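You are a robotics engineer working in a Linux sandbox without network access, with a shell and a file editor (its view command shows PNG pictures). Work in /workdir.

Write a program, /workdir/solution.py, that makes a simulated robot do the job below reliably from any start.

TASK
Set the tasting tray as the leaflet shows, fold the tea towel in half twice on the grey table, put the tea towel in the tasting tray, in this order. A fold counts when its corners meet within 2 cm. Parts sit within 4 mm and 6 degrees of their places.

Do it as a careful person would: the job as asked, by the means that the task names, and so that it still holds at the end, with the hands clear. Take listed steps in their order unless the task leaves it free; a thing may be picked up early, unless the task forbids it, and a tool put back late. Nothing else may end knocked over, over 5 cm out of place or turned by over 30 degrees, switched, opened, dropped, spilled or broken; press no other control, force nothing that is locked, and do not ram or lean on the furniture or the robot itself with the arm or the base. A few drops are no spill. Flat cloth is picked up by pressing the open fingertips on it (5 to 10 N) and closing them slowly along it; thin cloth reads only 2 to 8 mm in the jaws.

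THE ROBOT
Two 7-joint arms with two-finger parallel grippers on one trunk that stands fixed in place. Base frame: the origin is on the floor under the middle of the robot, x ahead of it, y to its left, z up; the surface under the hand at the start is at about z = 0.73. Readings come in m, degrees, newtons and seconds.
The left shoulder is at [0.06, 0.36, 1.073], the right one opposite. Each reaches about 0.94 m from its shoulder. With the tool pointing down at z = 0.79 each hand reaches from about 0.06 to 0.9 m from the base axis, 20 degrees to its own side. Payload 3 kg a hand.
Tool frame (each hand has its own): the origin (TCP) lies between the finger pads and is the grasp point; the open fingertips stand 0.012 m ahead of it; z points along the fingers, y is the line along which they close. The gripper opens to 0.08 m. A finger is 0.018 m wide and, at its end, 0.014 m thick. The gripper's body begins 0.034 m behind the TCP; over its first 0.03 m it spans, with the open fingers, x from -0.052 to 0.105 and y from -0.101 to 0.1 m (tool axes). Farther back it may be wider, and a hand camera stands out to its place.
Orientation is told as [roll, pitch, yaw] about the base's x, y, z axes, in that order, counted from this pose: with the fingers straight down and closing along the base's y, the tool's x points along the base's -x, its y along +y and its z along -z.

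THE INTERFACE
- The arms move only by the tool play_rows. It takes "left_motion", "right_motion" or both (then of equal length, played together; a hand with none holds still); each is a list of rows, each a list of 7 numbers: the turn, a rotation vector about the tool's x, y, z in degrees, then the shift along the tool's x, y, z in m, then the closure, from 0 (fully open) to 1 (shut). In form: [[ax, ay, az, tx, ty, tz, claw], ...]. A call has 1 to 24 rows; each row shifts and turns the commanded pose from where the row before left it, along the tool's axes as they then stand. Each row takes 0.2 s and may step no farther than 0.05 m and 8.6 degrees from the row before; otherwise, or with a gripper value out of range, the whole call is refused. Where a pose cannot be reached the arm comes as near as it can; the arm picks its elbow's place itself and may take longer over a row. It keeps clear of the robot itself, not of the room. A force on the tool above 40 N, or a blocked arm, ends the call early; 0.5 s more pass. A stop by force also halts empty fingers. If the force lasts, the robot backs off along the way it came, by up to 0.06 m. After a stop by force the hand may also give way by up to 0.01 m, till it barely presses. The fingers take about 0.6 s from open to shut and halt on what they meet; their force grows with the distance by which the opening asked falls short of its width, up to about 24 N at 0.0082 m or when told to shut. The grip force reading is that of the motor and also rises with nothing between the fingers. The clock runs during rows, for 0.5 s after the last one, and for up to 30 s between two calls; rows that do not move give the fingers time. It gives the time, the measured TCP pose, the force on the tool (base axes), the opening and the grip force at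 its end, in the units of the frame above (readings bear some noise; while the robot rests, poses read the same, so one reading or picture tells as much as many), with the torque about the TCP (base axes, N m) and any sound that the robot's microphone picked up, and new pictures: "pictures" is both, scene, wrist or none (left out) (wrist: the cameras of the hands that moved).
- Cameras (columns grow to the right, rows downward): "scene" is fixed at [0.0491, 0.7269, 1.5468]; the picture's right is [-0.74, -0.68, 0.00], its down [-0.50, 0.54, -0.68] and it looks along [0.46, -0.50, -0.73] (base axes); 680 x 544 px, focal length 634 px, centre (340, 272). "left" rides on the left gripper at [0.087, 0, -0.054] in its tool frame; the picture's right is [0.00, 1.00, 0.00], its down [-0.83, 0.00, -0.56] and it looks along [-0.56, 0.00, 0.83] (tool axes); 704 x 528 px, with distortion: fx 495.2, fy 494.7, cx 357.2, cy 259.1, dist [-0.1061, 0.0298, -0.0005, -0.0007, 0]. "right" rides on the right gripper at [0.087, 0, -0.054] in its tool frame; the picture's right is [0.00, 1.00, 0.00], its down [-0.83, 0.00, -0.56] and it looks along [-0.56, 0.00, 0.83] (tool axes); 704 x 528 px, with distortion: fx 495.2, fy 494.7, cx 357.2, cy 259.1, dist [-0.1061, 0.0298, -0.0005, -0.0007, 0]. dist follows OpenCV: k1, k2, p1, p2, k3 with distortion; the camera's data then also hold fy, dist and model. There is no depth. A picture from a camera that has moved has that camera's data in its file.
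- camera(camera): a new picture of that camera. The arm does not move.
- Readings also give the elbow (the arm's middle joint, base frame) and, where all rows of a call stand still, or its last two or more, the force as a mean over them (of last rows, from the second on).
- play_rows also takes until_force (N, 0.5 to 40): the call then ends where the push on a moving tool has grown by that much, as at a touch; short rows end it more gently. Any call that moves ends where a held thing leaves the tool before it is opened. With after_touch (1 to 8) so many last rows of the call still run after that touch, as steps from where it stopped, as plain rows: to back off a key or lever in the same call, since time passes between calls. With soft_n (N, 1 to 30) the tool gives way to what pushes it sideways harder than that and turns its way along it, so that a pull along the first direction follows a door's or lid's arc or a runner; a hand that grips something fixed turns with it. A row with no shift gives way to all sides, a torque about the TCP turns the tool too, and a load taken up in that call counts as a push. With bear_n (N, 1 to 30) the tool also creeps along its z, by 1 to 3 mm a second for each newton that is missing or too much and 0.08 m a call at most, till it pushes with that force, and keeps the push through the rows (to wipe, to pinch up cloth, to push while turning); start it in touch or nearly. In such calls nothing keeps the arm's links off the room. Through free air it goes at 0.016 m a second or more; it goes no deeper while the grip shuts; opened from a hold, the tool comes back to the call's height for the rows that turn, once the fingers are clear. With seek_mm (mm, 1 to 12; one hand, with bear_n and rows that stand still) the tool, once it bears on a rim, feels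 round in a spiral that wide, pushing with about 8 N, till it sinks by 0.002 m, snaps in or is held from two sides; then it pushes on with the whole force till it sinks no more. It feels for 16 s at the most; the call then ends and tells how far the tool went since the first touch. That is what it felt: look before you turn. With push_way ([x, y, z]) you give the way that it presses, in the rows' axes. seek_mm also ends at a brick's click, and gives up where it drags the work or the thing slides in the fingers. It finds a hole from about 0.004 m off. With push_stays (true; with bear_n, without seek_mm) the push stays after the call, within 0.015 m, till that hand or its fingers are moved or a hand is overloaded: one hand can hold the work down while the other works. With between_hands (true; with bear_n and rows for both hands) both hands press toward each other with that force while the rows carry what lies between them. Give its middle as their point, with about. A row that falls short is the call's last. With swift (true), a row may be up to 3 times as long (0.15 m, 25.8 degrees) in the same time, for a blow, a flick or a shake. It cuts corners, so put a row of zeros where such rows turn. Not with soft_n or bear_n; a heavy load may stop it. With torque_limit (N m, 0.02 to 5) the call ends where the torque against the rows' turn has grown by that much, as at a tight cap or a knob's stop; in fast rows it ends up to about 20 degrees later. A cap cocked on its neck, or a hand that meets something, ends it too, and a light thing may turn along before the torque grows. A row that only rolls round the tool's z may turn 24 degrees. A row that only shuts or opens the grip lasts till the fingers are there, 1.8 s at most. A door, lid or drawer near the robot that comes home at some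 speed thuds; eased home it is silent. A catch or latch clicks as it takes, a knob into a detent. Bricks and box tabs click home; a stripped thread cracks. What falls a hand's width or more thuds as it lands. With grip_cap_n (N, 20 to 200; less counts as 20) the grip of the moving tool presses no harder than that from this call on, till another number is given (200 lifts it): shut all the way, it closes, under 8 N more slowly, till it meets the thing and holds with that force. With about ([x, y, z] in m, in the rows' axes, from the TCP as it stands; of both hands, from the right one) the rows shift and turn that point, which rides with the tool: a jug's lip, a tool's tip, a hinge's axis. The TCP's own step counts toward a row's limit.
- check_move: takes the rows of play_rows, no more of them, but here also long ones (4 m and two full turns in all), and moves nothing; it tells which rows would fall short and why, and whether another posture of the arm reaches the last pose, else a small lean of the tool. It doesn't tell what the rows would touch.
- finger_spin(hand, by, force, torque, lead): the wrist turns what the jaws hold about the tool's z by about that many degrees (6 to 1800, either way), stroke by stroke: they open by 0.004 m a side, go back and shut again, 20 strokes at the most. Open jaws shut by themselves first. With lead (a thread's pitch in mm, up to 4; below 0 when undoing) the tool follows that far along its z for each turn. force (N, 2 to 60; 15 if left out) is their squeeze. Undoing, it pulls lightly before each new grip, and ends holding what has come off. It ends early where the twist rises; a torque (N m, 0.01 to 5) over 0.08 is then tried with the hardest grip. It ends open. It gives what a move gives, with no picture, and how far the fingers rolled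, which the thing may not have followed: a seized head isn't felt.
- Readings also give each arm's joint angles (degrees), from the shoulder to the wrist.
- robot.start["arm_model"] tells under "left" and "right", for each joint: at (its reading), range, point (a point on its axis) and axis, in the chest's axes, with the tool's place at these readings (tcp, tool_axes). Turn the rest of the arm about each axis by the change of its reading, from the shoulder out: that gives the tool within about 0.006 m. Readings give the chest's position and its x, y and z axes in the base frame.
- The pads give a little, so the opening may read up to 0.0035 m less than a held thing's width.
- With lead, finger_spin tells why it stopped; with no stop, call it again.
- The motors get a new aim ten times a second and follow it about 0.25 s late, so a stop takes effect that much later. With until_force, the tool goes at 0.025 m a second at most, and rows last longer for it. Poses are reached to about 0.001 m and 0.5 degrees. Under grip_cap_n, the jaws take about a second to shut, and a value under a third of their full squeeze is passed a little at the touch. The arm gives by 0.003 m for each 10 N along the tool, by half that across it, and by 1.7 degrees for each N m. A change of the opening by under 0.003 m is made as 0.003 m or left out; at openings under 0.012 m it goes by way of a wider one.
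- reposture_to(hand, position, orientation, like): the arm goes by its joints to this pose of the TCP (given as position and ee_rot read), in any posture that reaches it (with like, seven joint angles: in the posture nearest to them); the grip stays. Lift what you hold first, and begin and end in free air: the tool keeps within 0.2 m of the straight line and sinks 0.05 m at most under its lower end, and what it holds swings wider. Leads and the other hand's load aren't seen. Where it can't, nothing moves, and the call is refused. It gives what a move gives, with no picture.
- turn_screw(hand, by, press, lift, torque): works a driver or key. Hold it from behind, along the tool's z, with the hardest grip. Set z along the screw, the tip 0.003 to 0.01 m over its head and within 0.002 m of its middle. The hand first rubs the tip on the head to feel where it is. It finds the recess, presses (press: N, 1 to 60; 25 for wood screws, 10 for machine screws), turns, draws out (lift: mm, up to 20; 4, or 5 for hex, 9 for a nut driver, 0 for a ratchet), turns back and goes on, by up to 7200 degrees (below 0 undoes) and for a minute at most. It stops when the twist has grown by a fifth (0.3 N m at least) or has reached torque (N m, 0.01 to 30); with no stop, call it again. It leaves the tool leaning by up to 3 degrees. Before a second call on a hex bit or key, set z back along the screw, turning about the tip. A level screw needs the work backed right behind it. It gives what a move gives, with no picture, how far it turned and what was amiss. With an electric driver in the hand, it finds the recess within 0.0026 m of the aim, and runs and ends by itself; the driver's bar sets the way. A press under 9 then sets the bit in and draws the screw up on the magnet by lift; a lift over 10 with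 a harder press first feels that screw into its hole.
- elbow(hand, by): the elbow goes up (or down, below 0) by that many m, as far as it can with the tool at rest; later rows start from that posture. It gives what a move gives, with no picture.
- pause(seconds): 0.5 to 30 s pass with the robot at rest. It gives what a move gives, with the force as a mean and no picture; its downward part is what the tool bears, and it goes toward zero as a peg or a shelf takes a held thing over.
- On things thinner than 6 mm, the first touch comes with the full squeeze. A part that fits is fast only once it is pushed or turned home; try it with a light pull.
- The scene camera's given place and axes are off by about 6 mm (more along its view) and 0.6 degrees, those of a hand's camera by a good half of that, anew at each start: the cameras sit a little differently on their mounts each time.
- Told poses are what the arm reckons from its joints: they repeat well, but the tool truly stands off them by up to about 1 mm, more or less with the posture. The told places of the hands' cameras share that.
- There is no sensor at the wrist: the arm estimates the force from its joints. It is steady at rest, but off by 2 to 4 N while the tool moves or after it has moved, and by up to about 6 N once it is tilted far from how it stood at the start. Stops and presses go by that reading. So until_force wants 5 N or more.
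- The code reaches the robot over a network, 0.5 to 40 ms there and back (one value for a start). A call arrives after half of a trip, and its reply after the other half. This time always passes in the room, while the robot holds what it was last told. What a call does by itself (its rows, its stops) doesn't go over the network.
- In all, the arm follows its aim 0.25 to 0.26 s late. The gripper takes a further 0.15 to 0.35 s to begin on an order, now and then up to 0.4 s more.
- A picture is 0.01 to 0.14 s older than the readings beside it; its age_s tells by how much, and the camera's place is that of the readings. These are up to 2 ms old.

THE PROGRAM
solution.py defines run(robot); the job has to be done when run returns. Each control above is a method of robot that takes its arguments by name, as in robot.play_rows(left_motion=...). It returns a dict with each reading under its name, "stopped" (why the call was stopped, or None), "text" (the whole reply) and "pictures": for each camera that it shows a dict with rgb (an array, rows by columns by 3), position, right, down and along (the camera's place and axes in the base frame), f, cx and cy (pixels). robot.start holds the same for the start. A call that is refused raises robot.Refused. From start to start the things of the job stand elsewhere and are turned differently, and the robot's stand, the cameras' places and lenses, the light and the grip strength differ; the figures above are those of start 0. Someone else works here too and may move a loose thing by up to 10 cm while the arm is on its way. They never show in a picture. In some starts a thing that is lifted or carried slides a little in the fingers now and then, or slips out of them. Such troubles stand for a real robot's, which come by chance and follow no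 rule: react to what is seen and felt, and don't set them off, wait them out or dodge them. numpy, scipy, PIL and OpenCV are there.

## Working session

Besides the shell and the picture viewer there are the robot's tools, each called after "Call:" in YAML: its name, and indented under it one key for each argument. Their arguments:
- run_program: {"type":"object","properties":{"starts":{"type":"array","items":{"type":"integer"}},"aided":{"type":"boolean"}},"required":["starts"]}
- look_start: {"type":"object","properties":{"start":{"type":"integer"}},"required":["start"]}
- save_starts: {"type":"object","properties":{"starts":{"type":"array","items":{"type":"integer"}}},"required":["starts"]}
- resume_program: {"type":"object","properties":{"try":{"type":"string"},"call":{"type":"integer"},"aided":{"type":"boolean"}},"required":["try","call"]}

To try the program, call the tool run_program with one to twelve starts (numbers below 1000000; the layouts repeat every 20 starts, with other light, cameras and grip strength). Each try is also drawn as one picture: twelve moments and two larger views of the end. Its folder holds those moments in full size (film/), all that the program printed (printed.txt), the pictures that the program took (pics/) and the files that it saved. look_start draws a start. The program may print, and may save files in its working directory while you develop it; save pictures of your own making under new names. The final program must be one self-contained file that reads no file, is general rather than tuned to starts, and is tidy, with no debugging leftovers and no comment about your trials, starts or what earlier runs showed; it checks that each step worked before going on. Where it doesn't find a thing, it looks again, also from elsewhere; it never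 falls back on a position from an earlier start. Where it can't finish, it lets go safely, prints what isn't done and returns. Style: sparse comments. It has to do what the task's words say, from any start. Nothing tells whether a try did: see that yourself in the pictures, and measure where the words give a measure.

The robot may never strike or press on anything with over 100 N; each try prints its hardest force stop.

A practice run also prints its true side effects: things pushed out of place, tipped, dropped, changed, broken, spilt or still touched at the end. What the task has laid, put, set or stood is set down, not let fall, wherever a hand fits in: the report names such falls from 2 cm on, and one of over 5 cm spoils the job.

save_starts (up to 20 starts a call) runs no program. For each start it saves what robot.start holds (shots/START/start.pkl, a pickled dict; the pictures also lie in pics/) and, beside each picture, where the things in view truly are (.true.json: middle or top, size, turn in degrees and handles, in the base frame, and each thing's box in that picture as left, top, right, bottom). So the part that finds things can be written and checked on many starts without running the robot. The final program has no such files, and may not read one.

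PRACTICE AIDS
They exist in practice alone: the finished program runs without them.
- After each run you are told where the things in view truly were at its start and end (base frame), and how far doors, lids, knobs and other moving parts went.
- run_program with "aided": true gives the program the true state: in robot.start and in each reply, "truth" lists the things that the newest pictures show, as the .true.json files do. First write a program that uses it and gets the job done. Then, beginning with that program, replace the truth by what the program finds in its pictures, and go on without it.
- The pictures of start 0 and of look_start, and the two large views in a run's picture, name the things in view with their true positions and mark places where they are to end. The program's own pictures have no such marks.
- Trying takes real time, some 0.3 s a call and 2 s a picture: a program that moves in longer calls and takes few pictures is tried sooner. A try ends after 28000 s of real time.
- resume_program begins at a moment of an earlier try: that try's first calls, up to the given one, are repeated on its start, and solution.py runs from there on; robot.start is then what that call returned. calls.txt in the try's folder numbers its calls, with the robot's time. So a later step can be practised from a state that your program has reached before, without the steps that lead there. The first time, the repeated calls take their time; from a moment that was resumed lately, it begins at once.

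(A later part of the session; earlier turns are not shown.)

```bash
cd /workdir; cat dev/xq.py dev/x1.py dev/r2.py dev/dbg.py rs rx mk see
```

```text
def run(robot):
    b = restore(robot, RUN); f = TowelFolder(b); A = f.arms
    def true():
        A.robot.camera(camera="scene"); return np.array(A.robot.truth["tea towel"]["own_corners"])[[1, 0, 3, 2]]
    def creep(a, b, rows):
        A.play({h: [[0, 0, 0, 0, 0, .00005 * (-1) ** k, float(1 - w / .08)] for k, w in enumerate(np.linspace(a, b, rows + 1)[1:])] for h in HANDS}); A.grip(HANDS, b)
    first = True
    for inset, opening, depth, rows, dy in TRIALS:
        c = true()[:, :2]
        middle, turn, width, half = crease(c); gap = width - 2 * inset; middle = middle + [0, dy]
        A.opening = dict.fromkeys(HANDS, opening)
        A.follow({hand: [(at(A.point(hand), 0.3), tool(FACING[hand] - 45))] for hand in HANDS}, 0.048)
        A.follow({hand: [(p + np.r_[0.12 * OUTWARD[hand], 0.05], axes), (p, axes), (at(p, 0.07), axes)] for hand, [(p, axes)] in pair(middle, [(0.2, gap, turn)]).items()})
        A.follow(pair(middle, [(.04, gap, turn)]), 0.02); A.follow(pair(middle, [(.025, gap, turn)]), 0.01)
        for h in HANDS: f.press(h, depth)
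        creep(opening, 0, rows)
        for h in HANDS: A.look(h)
        A.follow(pair(middle, [(half + .05, gap, turn)]), 0.02); A.wait(1)
        for h in HANDS: A.look(h)
        t = true(); u = np.r_[way(turn), 0]
        note("TRIAL", inset, opening, depth, rows, dy, "near side %.0f up %.0f | far side %.0f up %.0f" % tuple(1e3 * v for d in (t[0] - t[3], t[1] - t[2]) for v in (d @ u, d[2])), [A.width(h) for h in HANDS], (sides(c) * 1e3).round(), (diagonals(c) * 1e3).round())
        A.follow(pair(middle, [(.03, gap, turn)]), 0.02) if len(TRIALS) > 1 else 0
def run(robot):
    b = restore(robot, RUN)
    f = TowelFolder(b)
    V.update(dict(open2=.08, depth2=.005, rag=.022), **VV)
    if PLACE: f.place = np.array(PLACE)
    f.folds = FOLDS
    for _ in range(STEPS):
        try:
            if f.step(): return
        except Trouble as t:
            note("TROUBLE", t); f.recover()
    c = f.look(); rec(f, "look", corners=c.corners(), rag=c.raggedness(c.corners()))
    exec(AFTER)
def run(robot):
    bench = Bench(Traced(robot))
    try:
        bench.park("left")
        bench.calibrate_right()
        setter = TraySetter(bench)
        setter.survey(CUP)
        bench.calibrate_left()
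        setter.run()
        _pickle.dump((bench.tray.row, bench.tray.yaw, bench.near_edge, bench.leaflet, bench.arms.mount, _n[0]), open("state.pkl", "wb"))
        f = TowelFolder(bench); t0 = _n[1]; done = 0
        note("TRAYDONE", bench.near_edge, bench.leaflet)
        rng = np.random.default_rng(int(abs(bench.tray.row[0]) * 1e7) % 100000); draw_variants(rng)
        while _n[1] - t0 < BUDGET + 100 * f.folds and done < CYCLES:
            try:
                if f.step():
                    done += 1; note("CYCLE", done)
                    if done < CYCLES: f.fetch(f.look())
            except Trouble as t:
                note("TROUBLE", t); f.recover()
    except Trouble as t:
        note("GAVE UP", t)


import time as _time, pickle as _pickle
_log = open("log.txt", "w", buffering=1)
_trace = open("trace.txt", "w", buffering=1)
_t0 = _time.time()
_n = [0, 0.0]
np.set_printoptions(suppress=True, linewidth=200, legacy="1.25")
def note(*a):
    print("%4.0f %4.0f #%d" % (_time.time() - _t0, _n[1], _n[0]), *a, file=_log)
class Traced:
    def __init__(self, robot):
        self._r = robot; self.start = robot.start; self.Refused = robot.Refused; self.truth = {}
        self._see(robot.start)
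        try: _pickle.dump(Arms(robot).lens, open("lens.pkl", "wb"))
        except Exception: pass
    def _see(self, r):
        for t in r.get("truth") or []:
            if "centre" in t or t["name"] not in self.truth: self.truth[t["name"]] = t
    def __getattr__(self, name):
        f = getattr(self._r, name)
        def g(**k):
            r = f(**k); _n[0] += 1; self.last = r; _n[1] = r.get("time", _n[1]); self._see(r)
            s = "#%d %.1f %s " % (_n[0], _n[1], name)
            for h in ("left", "right"):
                if h + "_motion" in k:
                    m = np.array(k[h + "_motion"])
                    s += "%s[%d %s c%.2f] p%s r%s f%s w%.4f g%.0f " % (h[0].upper(), len(m), (m[:, 3:6].sum(0) * 1e3).round(1), m[-1, 6], np.array(r[h + "_position"]), np.array(r[h + "_ee_rot"]), np.array(r[h + "_contact_force"]), r[h + "_gripper_width"], r[h + "_grip_force"])
            s += str({a: b for a, b in k.items() if "motion" not in a and a != "pictures"}) + " " + str(r.get("stopped") or "")
            extra = [l for l in r.get("text", "").splitlines() if l.strip() and not l.startswith(("left_", "right_", "time", "chest", "stopped", "right joints", "left joints"))]
            print(s, *([] if name == "camera" else extra), file=_trace)
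            return r
        return g
TRUE = dict(zip([p.name for p in LEAFLET_ORDER], ['tasting cup', 'infuser basket', 'cup lid', 'sand timer', 'leaf caddy', 'caddy lid']))
def spy(folder, shot=True):
    robot = folder.arms.robot
    if not robot.truth: return ""
    if shot: robot.camera(camera="scene")
    t = robot.truth.get("tea towel")
    if not t or "own_corners" not in t: return "?"
    c = np.array(t["own_corners"])
    return "T%s o%.2f S%d/%d" % (str((c * 1e3 - [0, 0, 730]).round().astype(int).tolist()).replace(" ", ""), t["lies_open"], round(max(np.linalg.norm(p - q) for p in c for q in c) * 1e3), round(max(dist(p, q) for p in c for q in c) * 1e3))
import json as _json
_data = open("data.txt", "w", buffering=1)
V = {}
def rec(folder, tag, shot=True, **k):
    robot = folder.arms.robot
    if shot and robot.truth: robot.camera(camera="scene")
    t = robot.truth.get("tea towel") or {}
    A = folder.arms
    d = dict(tag=tag, n=_n[0], t=_n[1], T=t.get("own_corners"), top=t.get("top_z"), **{h: A.point(h).tolist() + A.now[h + "_ee_rot"] + [A.width(h)] for h in HANDS}, **k)
    print(_json.dumps(d, default=lambda a: np.asarray(a).tolist()), file=_data)
def draw_variants(rng):
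    for k, o in CHOICES.items(): V[k] = o[rng.integers(len(o))]
#!/bin/bash
# rs RUN STEPS [extra python]: build a towel-only resume program
cd /workdir; echo "RUN='$1'; STEPS=$2; VV={}; PLACE=None; FOLDS=0; AFTER=''; $3" > /tmp/cfg.py; ./mk dev/dbg.py dev/states.py dev/x1.py /tmp/cfg.py
#!/bin/bash
# rx FILE [python]: build a resume experiment
cd /workdir; echo "RUN='012_start3'; $2" > /tmp/cfg.py; ./mk dev/dbg.py dev/states.py $1 /tmp/cfg.py
#!/bin/bash
# usage: ./mk [extra files]  -> solution.py ; lib.py holds the sources without extras
cd /workdir; cat src/*.py > dev/lib.py; cat src/*.py "$@" > solution.py; python3 -m py_compile solution.py
#!/bin/bash
# see RUN [count] [cols]: log, data and the last hand pictures
grep -v "mount\| edge \| press " runs/$1/log.txt | cut -c1-170; python3 dev/dat.py $1
n=$(grep " camera {" runs/$1/trace.txt | grep -v scene | cut -d' ' -f1 | tr -d '#' | tail -${2:-8} | paste -sd,); python3 dev/pics.py .5 ${3:-4} $1@$n
```

```bash
cd /workdir && cat src/00_head.py src/10_view.py; cat dev/states.py | head -40; cat dev/ed.py dev/dat.py dev/top.py
```

```text
"""Set the tasting tray, fold the tea towel in half twice and put it in the tray."""
from dataclasses import dataclass
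from itertools import permutations

import cv2
import numpy as np
from scipy import ndimage
from scipy.optimize import least_squares
from scipy.spatial.transform import Rotation

TABLE = 0.73
HANDS = ("left", "right")
SHOULDER = {"left": np.array([0.06, 0.36, 1.073]), "right": np.array([0.06, -0.36, 1.073])}
PARK = {"left": np.array([0.42, 0.45, 1.1]), "right": np.array([0.42, -0.42, 1.1])}
LENS = np.array([0.087, 0.0, -0.054])
LENS_AXIS = np.array([-0.56, 0.0, 0.83])
UP = np.array([0.0, 0.0, 1.0])


class Trouble(Exception):
    """A step did not work; it may be tried again."""


def unit(v):
    v = np.asarray(v, float)
    return v / max(np.linalg.norm(v), 1e-9)


def dist(a, b):
    return float(np.linalg.norm(np.asarray(a)[:2] - np.asarray(b)[:2]))


def at(xy, height=0.0):
    """The point at this height over the table."""
    return np.array([xy[0], xy[1], TABLE + height])


def heading(v):
    return float(np.degrees(np.arctan2(v[1], v[0])))


def way(degrees):
    return np.array([np.cos(np.radians(degrees)), np.sin(np.radians(degrees))])


def wrap(degrees):
    return (degrees + 180) % 360 - 180


def spin(degrees):
    return Rotation.from_euler("z", degrees, degrees=True).as_matrix()


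def tool(yaw=0.0, pitch=0.0, roll=0.0):
    return Rotation.from_euler("xyz", [roll, pitch, yaw], degrees=True).as_matrix() @ np.diag([-1.0, 1.0, -1.0])


def frame(point, axes):
    return np.r_[np.c_[axes, point], [[0, 0, 0, 1]]]


def carried(matrix, points):
    return points @ matrix[:3, :3].T + matrix[:3, 3]


def ramp(value, low, high):
    return np.clip((value - low) / (high - low), 0, 1)


def block(x, y, z, step=0.008):
    """Points that fill a box."""
    axes = [np.linspace(a, b, int(np.ceil(abs(b - a) / step)) + 1) for a, b in (x, y, z)]
    return np.stack(np.meshgrid(*axes), -1).reshape(-1, 3)


# ---------------------------------------------------------------- pictures

def sample(image, uv):
    shape = uv.shape[:-1]
    flat = uv.reshape(-1, 2).astype(np.float32)
    grid = np.pad(flat, ((0, -len(flat) % 1024), (0, 0))).reshape(-1, 1024, 2)
    out = cv2.remap(image, grid, None, cv2.INTER_LINEAR, borderMode=cv2.BORDER_REPLICATE)
    return out.reshape(-1, *image.shape[2:])[:len(flat)].reshape(shape + image.shape[2:])


def camera_frame(picture):
    axes = np.array([picture["right"], picture["down"], picture["along"]], float).T
    return frame(np.array(picture["position"], float), Rotation.from_matrix(axes).as_matrix())


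class View:
    """A hand camera's picture. `lens` is the camera's told frame on the tool; `mount` corrects it (shift, turn)."""

    def __init__(self, picture, lens, width, mount):
        told = camera_frame(picture)
        self.hand = told @ np.linalg.inv(lens)
        self.told_place, self.told_axes, self.mount = told[:3, 3], told[:3, :3], mount
        self.rgb = picture["rgb"].astype(np.float32)
        self.focal = np.array([picture["f"], picture.get("fy", picture["f"])])
        self.centre = np.array([picture["cx"], picture["cy"]])
        self.warp = np.array(picture.get("dist", np.zeros(5)), float)
        self.log = np.log(cv2.GaussianBlur(self.rgb, (0, 0), 0.8) + 8)
        self.free = np.zeros(self.rgb.shape[:2], np.float32)
        self.free[2:-2, 2:-2] = 1
        for side in (-1, 1):
            pad = block((-0.012, 0.012), (width / 2 - 0.003, width / 2 + 0.018), (-0.008, 0.015), 1)
            root = block((-0.014, 0.014), (width / 2 + 0.004, width / 2 + 0.03), (-0.02, -0.012), 1)
            corners = self.project(carried(self.hand, np.r_[pad, root] * [1, side, 1]), True)
            cv2.fillConvexPoly(self.free, cv2.convexHull(corners.astype(np.int32)), 0)

    def pose(self, mount=None):
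        mount = self.mount if mount is None else mount
        return (self.told_place + self.told_axes @ mount[:3],
                self.told_axes @ Rotation.from_rotvec(mount[3:]).as_matrix())

    @property
    def place(self):
        return self.pose()[0]

    def project(self, points, far_off=False):
        place, axes = self.pose()
        q = (points - place) @ axes
        depth = np.maximum(q[..., 2], 1e-4)
        x, y = q[..., 0] / depth, q[..., 1] / depth
        r2 = x * x + y * y
        k1, k2, p1, p2, k3 = self.warp
        gain = 1 + r2 * (k1 + r2 * (k2 + r2 * k3))
        uv = np.stack([x * gain + 2 * p1 * x * y + p2 * (r2 + 2 * x * x),
                       y * gain + p1 * (r2 + 2 * y * y) + 2 * p2 * x * y], -1) * self.focal + self.centre
        return np.clip(uv, -2e3, 3e3) if far_off else np.where(r2[..., None] < 2, uv, -50.0)

    def sees(self, points):
        return sample(self.free, self.project(points)) > 0.99

    def rays(self, uv):
        matrix = np.array([[self.focal[0], 0, self.centre[0]], [0, self.focal[1], self.centre[1]], [0, 0, 1]])
        flat = cv2.undistortPoints(np.asarray(uv, float).reshape(-1, 1, 2), matrix, self.warp).reshape(-1, 2)
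        return np.c_[flat, np.ones(len(flat))] @ self.pose()[1].T

    def chart(self, grid, height=0.0):
        """The picture laid on a level plane, and where it is valid."""
        points = grid.points(height)
        uv = self.project(points)
        fineness = grid.cell * self.focal[0] / np.linalg.norm(points.mean((0, 1)) - self.place)
        return sample(cv2.GaussianBlur(self.rgb, (0, 0), max(0.5, 0.4 * fineness)), uv), sample(self.free, uv) > 0.99


class Grid:
    """A level raster; rows run along x and columns along y."""

    def __init__(self, low, high, cell):
        self.low, self.cell = np.array(low[:2], float), cell
        self.shape = tuple(int(n) + 1 for n in (np.array(high[:2]) - self.low) / cell)

    @classmethod
    def around(cls, middle, reach, cell):
        return cls(np.array(middle[:2]) - reach, np.array(middle[:2]) + reach, cell)

    def points(self, height=0.0):
        xy = self.xy(np.moveaxis(np.indices(self.shape), 0, -1))
        return np.dstack([xy, np.full(self.shape, TABLE + height)])

    def xy(self, index):
        return self.low + np.asarray(index) * self.cell

    def index(self, xy):
        return (np.asarray(xy)[..., :2] - self.low) / self.cell

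    def read(self, image, xy):
        return sample(image.astype(np.float32), self.index(xy)[..., ::-1])


def blur(image, sigma):
    return cv2.GaussianBlur(image.astype(np.float32), (0, 0), sigma)


def slopes(image):
    return cv2.Sobel(image, -1, 0, 1, scale=0.125), cv2.Sobel(image, -1, 1, 0, scale=0.125)


def edge_field(log, valid, spread):
    """Edge direction as a doubled angle, of length near 1 on a clear edge."""
    a, b = slopes(log)
    aa, bb, ab = (blur(v.sum(2), spread) for v in (a * a, b * b, a * b))
    floor = 2.5 * np.median((aa + bb)[valid]) + 3e-4 if valid.any() else 1.0
    gain = cv2.erode(valid.astype(np.float32), np.ones((5, 5))) / (aa + bb + floor)
    return ((aa - bb) * gain).astype(np.float32), (2 * ab * gain).astype(np.float32)


def hues(rgb):
    """Red against green and blue against green, as log ratios."""
    log = np.log(rgb + 4)
    return log[..., 0] - log[..., 1], log[..., 2] - log[..., 1]


def ring_score(field, radii, cell):
    """For each cell, the share of these circles round it that runs along edges."""
    size = int(max(radii) / cell) + 3
    i, j = np.mgrid[-size:size + 1, -size:size + 1]
    r, angle = np.hypot(i, j), 2 * np.arctan2(j, i)
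    band = sum(np.exp(-0.5 * ((r - radius / cell) / 0.6) ** 2) for radius in radii)
    band /= band.sum()
    return sum(cv2.filter2D(f, -1, (band * k).astype(np.float32), borderType=cv2.BORDER_CONSTANT)
               for f, k in zip(field, (np.cos(angle), np.sin(angle))))


def ring_mean(image, inner, outer, cell):
    size = int(outer / cell) + 1
    r = np.hypot(*np.mgrid[-size:size + 1, -size:size + 1]) * cell
    band = ((r >= inner) & (r <= outer)).astype(np.float32)
    return cv2.filter2D(image.astype(np.float32), -1, band / band.sum())


def peaks(score, apart, count):
    score, found = score.copy(), []
    for _ in range(count):
        i, j = np.unravel_index(score.argmax(), score.shape)
        found.append((float(score[i, j]), (i, j)))
        cv2.circle(score, (int(j), int(i)), int(apart), -1, -1)
    return found


STATES = {'011_start0': ([0.5100313563477294, -0.26285266461778567], -0.5, (0.4159999999999999, -1.86019653227127e-15), (0.8220000000000001, -1.86019653227127e-15), {'left': [-0.003261188939259531, 0.00285963612042636, -0.002844721929785366, -0.0023162159363691783, 0.009591174156343576, -0.004599524731855078], 'right': [-0.00191248591566773, -0.002165307504243239, -0.0012184008409108753, -0.005666539872513668, -0.0007243819038590323, 0.007738717166474275]}), '011_start15': ([0.5078149221031981, -0.4150703826550076], -0.5, (0.4139999999999999, -1.86019653227127e-15), (0.817, -1.86019653227127e-15), {'left': [0.0005778820592767123, -0.00016056140067688952, -0.0045821259759739235, -0.002095701463906083, 0.0013790859028580097, -0.0018262511498027974], 'right': [0.005161601620345782, -0.0026784039517816897, -0.004043537058285124, -0.003542714606557061, -0.0002909184774156341, -0.006279298234261668]}), '011_start17': ([0.5095116890740923, -0.4650715683238421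], 0.5, (0.4159999999999999, -1.86019653227127e-15), (0.806, 0.006981430430494594), {'left': [0.004861236759324052, 0.002945755005576188, -0.00393277550171315, -0.0015915843093395944, 0.0025089537056301203, -0.0010524960985551983], 'right': [-0.001322823685977044, 0.0007937021635506661, 0.004203221753621981, 0.00151711560035713, -0.00105808018019147, 0.004715392037040286]}), '011_start2': ([0.45790198855680314, -0.41302284759110497], 0.0, (0.365, -1.86019653227127e-15), (0.7690000000000001, -0.07694580648362694), {'left': [0.0013067532654781149, -0.0004282681669970922, -0.0033552897172975725, -0.0032884390083952595, 0.0025655580767656493, 0.001136476690584828], 'right': [0.0013735085176667533, -0.0015922211004668662, 0.002196322844348807, 0.001032370162726879, 0.002976011050828204, -0.0006762419950466984]}), '011_start7': ([0.40812995375050387, -0.3123908849070699], -1.0, (0.31600000000000006, -1.86019653227127e-15), (0.73, -0.006981430430498314), {'left': [-0.00236540292906711, 0.00037032048443946575, 0.005061952336485924, -0.0005015454128360741, 0.0013895467376211829, 0.0009705068237615523], 'right': [0.002006251977939779, -0.0003845784735086683, -0.009084001872425135, 8.611012260979973e-05, -0.004937052936518721, -0.0021411741716274415]}), '012_start1': ([0.4076860285616422, -0.41589476905954337], 0.5, (0.31200000000000006, -0.006981430430498314), (0.726, -0.006981430430498314), {'left': [-0.0009981178180199475, 0.0010400956301734388, 0.003329311339664835, -0.0007417098684526172, -4.164703689846035e-05, -0.002267382790588243], 'right': [0.0019226741772518335, -0.005228195822086315, -0.005182958237694496, -0.006199923403458676, 0.003643482764281712, -0.003602970386335824]}), '012_start10': ([0.45764153503919797, -0.3656662998264274], -0.5, (0.3640000000000001, -0.006981430430498314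), (0.778, -0.006981430430498314), {'left': [-0.00011716034483545682, -0.0019491123905150656, -0.006210191985007256, -0.0001408242924373147, 0.0035404670891680404, 0.0031721929516888574], 'right': [0.0015418165495478956, -0.0022699873212126192, 0.0010890605817161587, 0.00012170950466683328, -0.0018250327737367041, -0.001075676046834762]}), '012_start13': ([0.45844922982968933, -0.4635397415010316], -0.5, (0.365, -1.86019653227127e-15), (0.7790000000000001, -1.86019653227127e-15), {'left': [-0.003641669106469384, -0.0039739531665514485, -0.0034731213403725934, 0.0008377963425558764, 0.0004637421618609675, 0.0050749909291749554], 'right': [0.0014149843106633175, -0.0013513248484698498, 0.0018376828791721292, -0.0017641914582199824, 0.0035267841556898176, -0.0017264485272472973]}), '012_start14': ([0.4574215966315253, -0.4671943027846672], 0.0, (0.365, -1.86019653227127e-15), (0.7870000000000001, -0.006981430430498314), {'left': [0.003441229899639032, 0.0027748498306269646, -0.005254334091180634, 0.0003178083384076866, 0.0030764217288696974, -0.0022598948208838207], 'right': [-0.003835438944700247, 0.0008616551578846178, 0.007319744523023914, -0.0031028237820111596, -0.007400301477437395, -0.002404486858084995]}), '012_start3': ([0.45766638264818166, -0.31276354973818865], 0.0, (0.3660000000000001, 0.006981430430494594), (0.776, 0.006981430430494594), {'left': [0.0009879704033106786, -0.0009419092461025366, -0.004342762214903582, -0.0064221991661662535, 0.0014265377244946568, 0.0034922022730526727], 'right': [0.0005004783016755917, 0.0004937537691007404, -0.0037599790464678123, -0.0005063769941804122, -0.0004111200616488638, 0.0005131280605868736]}), '012_start8': ([0.46005059036570706, -0.31403566781817294], 0.0, (0.3660000000000001, -0.006981430430498314), (0.7810000000000001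, -0.006981430430498314), {'left': [-0.003790243621945214, 0.0017078464871004078, -0.0017954051534035543, 0.0005751244079088236, 0.004663811691181615, 0.008068647009785412], 'right': [0.0043576088510827475, -0.0017050628805154473, 0.0002534031353578035, 0.0003039781523403705, -1.1112042232974021e-05, 0.0009815741645104353]})}
def restore(robot, run):
    robot = Traced(robot)
    if not all(h in (robot.start.get("pictures") or {}) for h in HANDS):
        robot.start = dict(robot.start, pictures={h: robot.camera(camera=h)["pictures"][h] for h in HANDS})
    bench = Bench(robot)
    _pickle.dump(bench.arms.lens, open("lens.pkl", "wb"))
    row, yaw, bench.near_edge, bench.leaflet, mount = STATES[run]
    bench.tray, bench.seated = Tray(np.array(row), yaw), list(LEAFLET_ORDER)
    for h in HANDS:
        bench.arms.mount[h][:] = mount[h]
        note("mount", h, np.round(bench.arms.mount[h] * 1e3, 1))
    return bench
def towel(bench, shot=True):
    if shot: bench.arms.robot.camera(camera="scene")
    t = bench.arms.robot.truth["tea towel"]
    c = np.array(t["own_corners"])
    note("  TOWEL", c.round(3).tolist(), t["lies_open"], {k: v for k, v in t.items() if k not in ("name", "own_corners", "lies_open", "corners", "box", "centre")})
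    return c
def sub(f,a,b):
    s=open(f).read(); assert s.count(a)>=1,(f,a); open(f,'w').write(s.replace(a,b,1))
def cut(f,a,b,new):
    s=open(f).read(); i=s.index(a); j=len(s) if b is None else s.index(b,i); open(f,'w').write(s[:i]+new+s[j:])
H='/workdir/src/00_head.py'; V='/workdir/src/10_view.py'; T='/workdir/src/40_tray.py'; A='/workdir/src/30_arms.py'; P='/workdir/src/20_parts.py'
C='/workdir/src/50_cloth.py'; W='/workdir/src/60_towel.py'
import json,sys,numpy as np
def rows(run): return [json.loads(l) for l in open(f'/workdir/runs/{run}/data.txt')]
mm=lambda a: str((np.array(a)*1e3).round().astype(int).tolist()).replace(' ','')
if __name__=='__main__':
    for d in rows(sys.argv[1]):
        if len(sys.argv)>2 and not int(sys.argv[2])<=d['n']<=int(sys.argv[3]): continue
        hs=[mm(np.array(d[h][:3])-[0,0,.73])+' w%.1f'%(d[h][6]*1e3) for h in ('left','right') if d[h][2]<.9]
        if d['tag']=='seen': print(d['n'],'seen',mm(d['guess']),d['seen'] and mm(d['seen']))
        elif d['tag']!='flat': print(d['n'],d['tag'],mm(np.array(d['T'])-[0,0,.73]),*hs)
import sys; sys.path.insert(0,'/workdir/dev')
from t6 import *
import json
# top.py half scale cols run@n,n : rectified hand picture at or before call n, with true corners
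half,scale,cols=float(sys.argv[1]),float(sys.argv[2]),int(sys.argv[3]); out=[];names=[]
for a in sys.argv[4:]:
    run,ks=a.split('@'); S,log=load(run); D={r['n']:r for r in map(json.loads,open(f'/workdir/runs/{run}/data.txt'))}
    for k in map(int,ks.split(',')):
        T=np.array(D[k]['T']); v=S[max(c for c in S if c<=k and S[c].hand in HANDS)].view()
        cl=Cloth(v,Grid.around(T.mean(0)[:2],.42,.001),tray_of(run))
        g=Grid.around(cl.middle,half,.001/scale); rgb,ok=v.chart(g,.003); im=np.ascontiguousarray((rgb*ok[...,None]).astype(np.uint8)[...,::-1])
        for i,p in enumerate(T):
            q=tuple(int(round(x)) for x in g.index(p[:2])[::-1]); cv2.circle(im,q,2,(0,0,255),-1); cv2.putText(im,str(i),(q[0]+4,q[1]+4+3*i),0,.4,(0,255,255))
        out.append(im); names.append(f'{run}@{k}')
mont(out,'/workdir/view/a.png',cols,1,names)
```

```bash
cd /workdir && cat src/40_tray.py
```

```text
# ---------------------------------------------------------------- setting the tray

SEARCH = [np.zeros(2)] + [r * way(a) for r, first in ((0.0016, 0), (0.003, 30)) for a in range(first, 360, 60)]


def part_points(part):
    return outline([(h, part.radius) for h in (0, part.height / 2, part.height)], count=12)[0]


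def grasp_pose(part, foot, yaw, lean):
    """The tool's pose with its pads on the upper end of the part."""
    axes = tool(yaw, lean)
    height = part.tips + 0.012 * np.cos(np.radians(lean)) + 0.008 * abs(np.sin(np.radians(lean)))
    middle = min(height - 0.003, (part.tips + part.height) / 2)
    return foot + UP * middle + axes[:, 2] * (height - middle) / axes[2, 2], axes


class Hold:
    """Where a part sits in the fingers. Its edges, as seen right after gripping, tell if it slides or swings."""

    def __init__(self, part, hand, view, foot):
        self.part, self.hand = part, hand
        self.points, self.tangents = outline(part.face + part.sides, heading(view.place - foot), 55, 60)
        self.down = -view.hand[2, :3]
        self.seat = np.linalg.inv(view.hand) @ frame(foot, np.eye(3))
        self.seat[1, 3] = 0
        nudges = [frame([x, y, 0], np.eye(3)) @ self.seat for x, y in block((-0.003, 0.003), (-0.003, 0.003), (0, 0), 0.0004)[:, :2]]
        sharpness = self.profiles(view, nudges)[..., 4:9].max(-1).mean(-1)
        self.seat[1, 3] = nudges[sharpness.argmax()][1, 3]
        self.first, self.slide = self.seat, 0.0
        self.edges = self.profiles(view, [self.seat])[0]
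        self.edges -= self.edges.mean(-1, keepdims=True)

    def profiles(self, view, seats):
        """For each seat and each circle of the part, the mean edge strength across it."""
        poses = view.hand @ np.array(seats)
        uv, ahead = (view.project(p @ poses[:, :3, :3].transpose(0, 2, 1) + poses[:, None, :3, 3])
                     for p in (self.points, self.points + 0.0005 * self.tangents))
        normal = (ahead - uv)[..., ::-1] * [1, -1] / (np.linalg.norm(ahead - uv, axis=-1, keepdims=True) + 1e-9)
        across = sample(view.log, uv[:, :, None] + normal[:, :, None] * np.linspace(-8.5, 8.5, 14)[:, None])
        slope = np.linalg.norm(np.diff(across, axis=2), axis=-1)
        return (slope / (slope + 0.06)).reshape(len(seats), len(self.part.face + self.part.sides), -1, 13).mean(2)

    def moved(self, slide, swing):
        return frame(slide * self.down, Rotation.from_euler("y", swing, degrees=True).as_matrix()) @ self.first

    def best(self, view, slides, swings, circles):
        trials = [(slide, swing) for slide in slides for swing in swings]
        now, then = self.profiles(view, [self.moved(*t) for t in trials])[:, :circles], self.edges[:circles]
        now -= now.mean(-1, keepdims=True)
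        power = (then ** 2).sum()
        match = (now * then).sum((1, 2)) / np.sqrt(power * np.maximum((now ** 2).sum((1, 2)), 0.5 * power))
        return float(match.max()), trials[match.argmax()]

    def update(self, view):
        """Follow a slide by the upper circles, as the foot may be hidden; returns whether the part hangs straight."""
        upper = sum(height > 0.005 for height, _ in self.part.face + self.part.sides)
        still = self.best(view, self.slide + np.array([-0.0003, 0, 0.0003]), [0], upper)[0]
        slid, (slide, _) = self.best(view, np.arange(-0.01, 0.02, 0.0003), [0], upper)
        note("   hold", round(still, 2), round(slid, 2), round(slide * 1e3, 1))
        if max(still, slid) < 0.6:
            swung, motion = self.best(view, np.arange(-0.003, 0.012, 0.0006), np.arange(-30, 30.1, 1.2), None)
            note("   swung", round(swung, 2), round(motion[0] * 1e3, 1), round(motion[1], 1))
            if swung > 0.8:
                self.seat = self.moved(*motion)
                return abs(motion[1]) < 3
        if slid > still + 0.15:
            self.slide = slide
        self.seat = self.moved(self.slide, 0)
        return max(still, slid) > 0.4

    def load(self, slack=0.0):
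        points = carried(self.seat, part_points(self.part))
        return np.r_[points, points + slack * self.down]

    def pose_for(self, foot, yaw):
        """The tool's pose that stands the part upright on this point."""
        upright = self.seat[:3, :3].T
        axes = spin(yaw - heading(upright[:, 1]) + 90) @ upright
        return foot - axes @ self.seat[:3, 3], axes

    def mask(self, view):
        corners = view.project(carried(view.hand, self.load() * 1.05), True)
        cv2.fillConvexPoly(view.free, cv2.convexHull(corners.astype(np.int32)), 0)


class TraySetter:
    def __init__(self, bench):
        self.bench, self.arms = bench, bench.arms
        self.hold = None

    def goal(self, part):
        return at(self.bench.tray.pocket(part.pocket), part.seat)

    def survey(self, wanted):
        """Look over the table until the wanted part is found."""
        bench = self.bench
        spots = [(0.12, 0.27), (0.08, 0.33), (0.14, 0.05), (0.1, 0.48), (0.0, 0.2), (0.22, 0.25), (0.1, -0.15)]
        views = []
        bench.loose.pop(wanted, None)
        for k, spot in enumerate(spots):
            views.append(bench.look_at("right", at(bench.tray.spot(*spot)), 0.5, 12 * (k % 2), 30 - 18 * (k % 2)))
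            bench.note_borders(views[-1])
            self.note_parts(views)
            missing = [p for p in LEAFLET_ORDER if bench.foot_of(p) is None]
            if bench.leaflet and wanted not in missing and (not missing or k >= 3):
                return
        if wanted not in bench.loose:
            raise Trouble(f"the {wanted.name} was not found")

    def note_parts(self, views):
        bench = self.bench
        grid = Grid(bench.tray.row - [0.2, 0.3], bench.tray.row + [0.42, 0.7], 0.001)
        taken = [bench.foot_of(p) for p in bench.seated]
        found = {}
        for part in LEAFLET_ORDER:
            if part in bench.seated:
                continue
            for score, xy in spot_part(views[-1], part, grid, count=4):
                if score > (0.55 if part.colour in (is_grey, is_green) else 0.3) and all(dist(xy, t) > 0.028 for t in taken):
                    if part.colour is is_grey and CUP not in bench.seated:
                        score = self.agreement(views, part, xy)
                    found[part] = max(found.get(part, (0.35, None)), (score, xy), key=lambda f: f[0])
        bench.loose.update({part: at(xy) for part, (_, xy) in found.items() if xy is not None})
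        note("  parts", {p.name: (round(s, 2), None if xy is None else xy.round(3).tolist()) for p, (s, xy) in found.items()})

    @staticmethod
    def agreement(views, part, xy):
        """Cup and basket have the same rim. It coincides between views only at its true height, and the cup's is white."""
        feet = [(view, fit_part(view, part, at(xy))) for view in views if view.sees(at(xy, part.height))]
        feet = [(view, foot) for view, foot in feet if foot is not None and dist(foot, xy) < 0.02]
        if len(feet) < 2 or (min(whiteness(view, part, foot) for view, foot in feet) > 0.27) != (part is CUP):
            return 0.0
        return float(ramp(np.median([dist(foot, xy) for _, foot in feet[:-1]]), 0.006, 0.001))

    def inspect(self, part, foot):
        """Where the part stands near this place, seen aslant and from above, and whether it stands level."""
        views = [self.bench.look_at("right", foot + UP * part.height, 0.19, 0, pitch) for pitch in (0, 34)]
        foot = locate(views, part, foot)
        note("  inspect", part.name, None if foot is None else (((foot - self.goal(part)) * 1e3).round(1), [round(fit_level(v, part.face, foot)[1], 2) for v in views]), self.arms.robot.truth[TRUE[part.name]]["tilt"])
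        return foot, foot is not None and fit_level(views[0], part.face, foot, give=0.003)[1] > 0.72

    def stance(self, hand, part, foot, lean, width, without):
        """The best turn of the hand at this place: (cost, yaw)."""
        body, options = hand_points(width), []
        for yaw in range(-100, 101, 10):
            point, axes = grasp_pose(part, foot, yaw, lean)
            gap = self.bench.room(body @ axes.T + point, without)
            effort = max(strain(hand, point, axes), strain(hand, point + 0.07 * UP, axes))
            options.append((ramp(gap, 0.016, 0.004) + 10 * ramp(gap, 0.004, -0.02) + effort ** 2
                            + 10 * ramp(effort, 0.85, 1.2) + abs(yaw) / 300, yaw))
        return min(options)

    def plan(self, hand, part, goal):
        """(cost, lean, yaw to take it, yaw to put it down); the lean stays, so the part stays upright."""
        foot, options = self.bench.loose[part], []
        stack = [part, part.under, part.under and part.under.under]
        for lean in (0, 10, -10, 18, -18, 26):
            take = self.stance(hand, part, foot, lean, min(part.grip + 0.022, 0.08), stack if foot[2] > TABLE + 0.02 else [part])
            put = self.stance(hand, part, goal, lean, part.grip + 0.012, stack)
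            options.append((take[0] + put[0] + abs(lean) / 40, lean, take[1], put[1]))
        return min(options)

    def take(self, hand, part, lean, yaw):
        bench, arms = self.bench, self.arms
        arms.opening[hand] = min(part.grip + 0.022, 0.08)
        place = bench.loose[part]
        point, axes = grasp_pose(part, place, yaw, lean)
        bench.travel(hand, point + 0.075 * UP, axes, margin=0.02)
        view = arms.look(hand)
        foot = fit_part(view, part, place)
        if foot is None or dist(foot, place) > 0.012:
            raise Trouble(f"the {part.name} is not where it was")
        if part is CUP and whiteness(view, part, foot) < 0.2:
            raise Trouble("this is not the cup")
        point = grasp_pose(part, foot, yaw, lean)[0]
        stopped = arms.move(hand, np.r_[point[:2], foot[2] + part.height + 0.022], axes, 0.025)
        score, xy = spot_part(arms.look(hand), part, Grid.around(foot, 0.04, 0.0007), foot[2] - TABLE, 1)[0]
        if stopped or score < 0.15 or dist(xy, foot) > 0.005:
            raise Trouble(f"the {part.name} has moved")
        if arms.move(hand, point, axes, 0.005, until_force=12) or arms.settle(hand, point, axes):
            raise Trouble(f"the fingers met something at the {part.name}")
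        arms.grip([hand], 0.0)
        hold = Hold(part, hand, arms.look(hand), foot)
        note("  grip", arms.width(hand), (hold.seat[:3, 3] * 1e3).round(1))
        if abs(arms.width(hand) - part.grip) > 0.004:
            raise Trouble(f"the {part.name} is not well in the fingers")
        del bench.loose[part]
        self.hold = hold

    def holding(self):
        return self.hold and abs(self.arms.width(self.hold.hand) - self.hold.part.grip) < 0.005

    def check(self, straight=True):
        if not self.holding():
            raise Trouble(f"the {self.hold.part.name} slipped out")
        view = self.arms.look(self.hold.hand)
        if not self.hold.update(view) and straight:
            raise Trouble(f"the {self.hold.part.name} has turned in the fingers")
        self.hold.mask(view)
        return view

    def carry(self, foot, yaw):
        hold = self.hold
        self.bench.travel(hold.hand, *hold.pose_for(foot, yaw), hold.load(0.008), margin=0.006, step=0.03)

    def sight(self, view, part):
        """The middle of the opening that the part goes into."""
        tray = self.bench.tray
        if part.under:
            foot = fit_part(view, part.under, self.goal(part.under))
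        else:
            radius = POCKETS[part.pocket][1]
            grid = Grid.around(tray.pocket(part.pocket), radius + 0.016, 0.0007)
            rgb, valid = view.chart(grid, DECK)
            (score, index), = peaks(ring_score(edge_field(np.log(rgb + 8), valid, 0.8), [radius], grid.cell), 1, 1)
            foot, share = fit_level(view, [(DECK, radius)], at(grid.xy(index)))
            foot = foot if score > 0.25 and share > 0.5 else None
        if foot is None:
            raise Trouble(f"the place for the {part.name} was not seen")
        note("  sight", ((foot[:2] - tray.pocket(part.pocket)) * 1e3).round(1))
        tray.row = tray.row + foot[:2] - tray.pocket(part.pocket)
        return foot[:2]

    def insert(self, xy, yaw):
        """Try the aim, then a ring round it, until the part sinks in."""
        arms, hold = self.arms, self.hold
        part, hand = hold.part, hold.hand
        self.bench.travel(hand, *hold.pose_for(at(xy, part.entry + 0.014), yaw), hold.load(), margin=0.002, step=0.025)
        for offset in SEARCH:
            self.check()
            above, axes = hold.pose_for(at(xy + offset, part.entry + 0.003), yaw)
            if arms.settle(hand, above, axes, 0.01):
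                break
            free = arms.force(hand)[2]
            arms.move(hand, above - 0.007 * UP, axes, 0.0025)
            note("  probe", (offset * 1e3).round(1), round((above[2] - arms.point(hand)[2] - 0.003) * 1e3, 1), arms.force(hand))
            if above[2] - arms.point(hand)[2] > 0.0053 and arms.force(hand)[2] - free < 7:
                home = np.r_[arms.point(hand)[:2], above[2] - 0.003 - part.entry + part.seat]
                if arms.point(hand)[2] > home[2] + 0.008:
                    arms.move(hand, home + 0.004 * UP, axes, 0.005, until_force=12)
                arms.move(hand, home, axes, 0.002, until_force=9)
                note("  home", round((arms.point(hand)[2] - home[2]) * 1e3, 1), arms.force(hand))
                slide = hold.slide
                self.check(straight=False)
                if arms.point(hand)[2] - (hold.slide - slide) < home[2] + min(0.009, part.entry - part.seat - 0.002):
                    return
            arms.move(hand, np.r_[arms.point(hand)[:2], above[2] + 0.002], axes, 0.008)
        raise Trouble(f"the {part.name} does not go in")

    def release(self):
        hand, self.hold = self.hold.hand, None
        self.arms.grip([hand], min(self.arms.width(hand) + 0.012, 0.08))
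        self.arms.shift([hand], 0.05 * UP, 0.02)

    def free_spot(self, hand):
        """Bare table beside the tray, in easy reach."""
        bench = self.bench
        spots = [at(bench.tray.spot(ahead, left)) for ahead in np.arange(0, 0.25, 0.03) for left in np.arange(0.17, 0.34, 0.03)]
        return max(spots, key=lambda p: min(bench.room(p[None]), 0.07)
                   - 0.05 * max(strain(h, p + 0.06 * UP, tool()) for h in {hand, "right"}))

    def put_down(self, spot, yaw):
        hold = self.hold
        self.arms.shift([hold.hand], 0.015 * UP, 0.015)
        self.carry(spot + 0.016 * UP, yaw)
        self.check(straight=False)
        self.arms.move(hold.hand, *hold.pose_for(spot + 0.006 * UP, yaw), step=0.003, until_force=9)
        self.arms.move(hold.hand, *hold.pose_for(spot - 0.002 * UP, yaw), step=0.003, until_force=9)
        self.bench.loose[hold.part] = spot
        self.release()

    def set_part(self, part):
        bench = self.bench
        cost, lean, take_yaw, put_yaw = self.plan("right", part, self.goal(part))
        note(" plan", part.name, round(cost, 2), lean, take_yaw, put_yaw)
        if cost > 3:
            spot = self.free_spot("left")
            other = self.plan("left", part, spot)
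            if other[0] < cost - 1:
                bench.park("right")
                self.take("left", part, *other[1:3])
                self.put_down(spot, other[3])
                bench.park("left")
                return
        self.take("right", part, lean, take_yaw)
        aside = way(put_yaw) * (2 * part.radius - 0.005)
        self.arms.shift(["right"], 0.016 * UP, 0.008)
        self.carry(at(self.goal(part)[:2] + aside, max(part.entry + 0.018, WALL + 0.016)), put_yaw)
        self.insert(self.sight(self.check(), part), put_yaw)
        self.release()
        bench.loose[part] = self.goal(part)

    def recover(self):
        """Set down what is held, get the hands clear and find the tray again."""
        bench, arms = self.bench, self.arms
        if self.holding():
            hand = self.hold.hand
            try:
                self.put_down(self.free_spot(hand), heading(arms.axes(hand)[:, 1]) - 90)
            except Trouble:
                if self.holding():
                    raise
        if self.hold:
            point, goal = arms.point(self.hold.hand), self.goal(self.hold.part)
            bench.loose[self.hold.part], self.hold = goal if dist(point, goal) < 0.03 else at(point), None
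        for hand in HANDS:
            if arms.point(hand)[2] < TABLE + 0.16:
                arms.grip([hand], min(arms.width(hand) + 0.012, 0.08))
                arms.shift([hand], 0.08 * UP, 0.02)
        bench.park("left")
        bench.find_tray()

    def find(self, part):
        """Bring the part's place up to date; returns whether it sits where it belongs."""
        bench = self.bench
        for surveyed in (False, True):
            if part in bench.loose and bench.tray.gap(bench.loose[part]) < 0:
                foot, level = self.inspect(part, bench.loose[part])
                if foot is not None:
                    bench.loose[part] = foot
                    return level and dist(foot, self.goal(part)) < 0.006 and abs(foot[2] - self.goal(part)[2]) < 0.004
            if not surveyed:
                self.survey(part)
        return False

    def recheck(self):
        """Whatever no longer shows in its place counts as loose again."""
        bench = self.bench
        view = bench.find_tray()
        for part in (CUP_LID, TIMER, CADDY_LID):
            foot = fit_part(view, part, self.goal(part))
            if foot is None or dist(foot, self.goal(part)) > 0.005:
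                bench.seated.remove(part)
                bench.loose[part] = self.goal(part)

    def run(self):
        bench = self.bench
        for rechecks in range(3):
            for part in LEAFLET_ORDER:
                for _ in range(8):
                    try:
                        if part in bench.seated:
                            break
                        if self.find(part):
                            del bench.loose[part]
                            bench.seated.append(part)
                        else:
                            self.set_part(part)
                    except Trouble as trouble:
                        note("TROUBLE", trouble, self.arms.robot.truth.get(TRUE[part.name]))
                        self.recover()
                if part not in bench.seated:
                    raise Trouble(f"the {part.name} could not be set")
            if rechecks < 2:
                self.recheck()
            if not bench.loose:
                return
```

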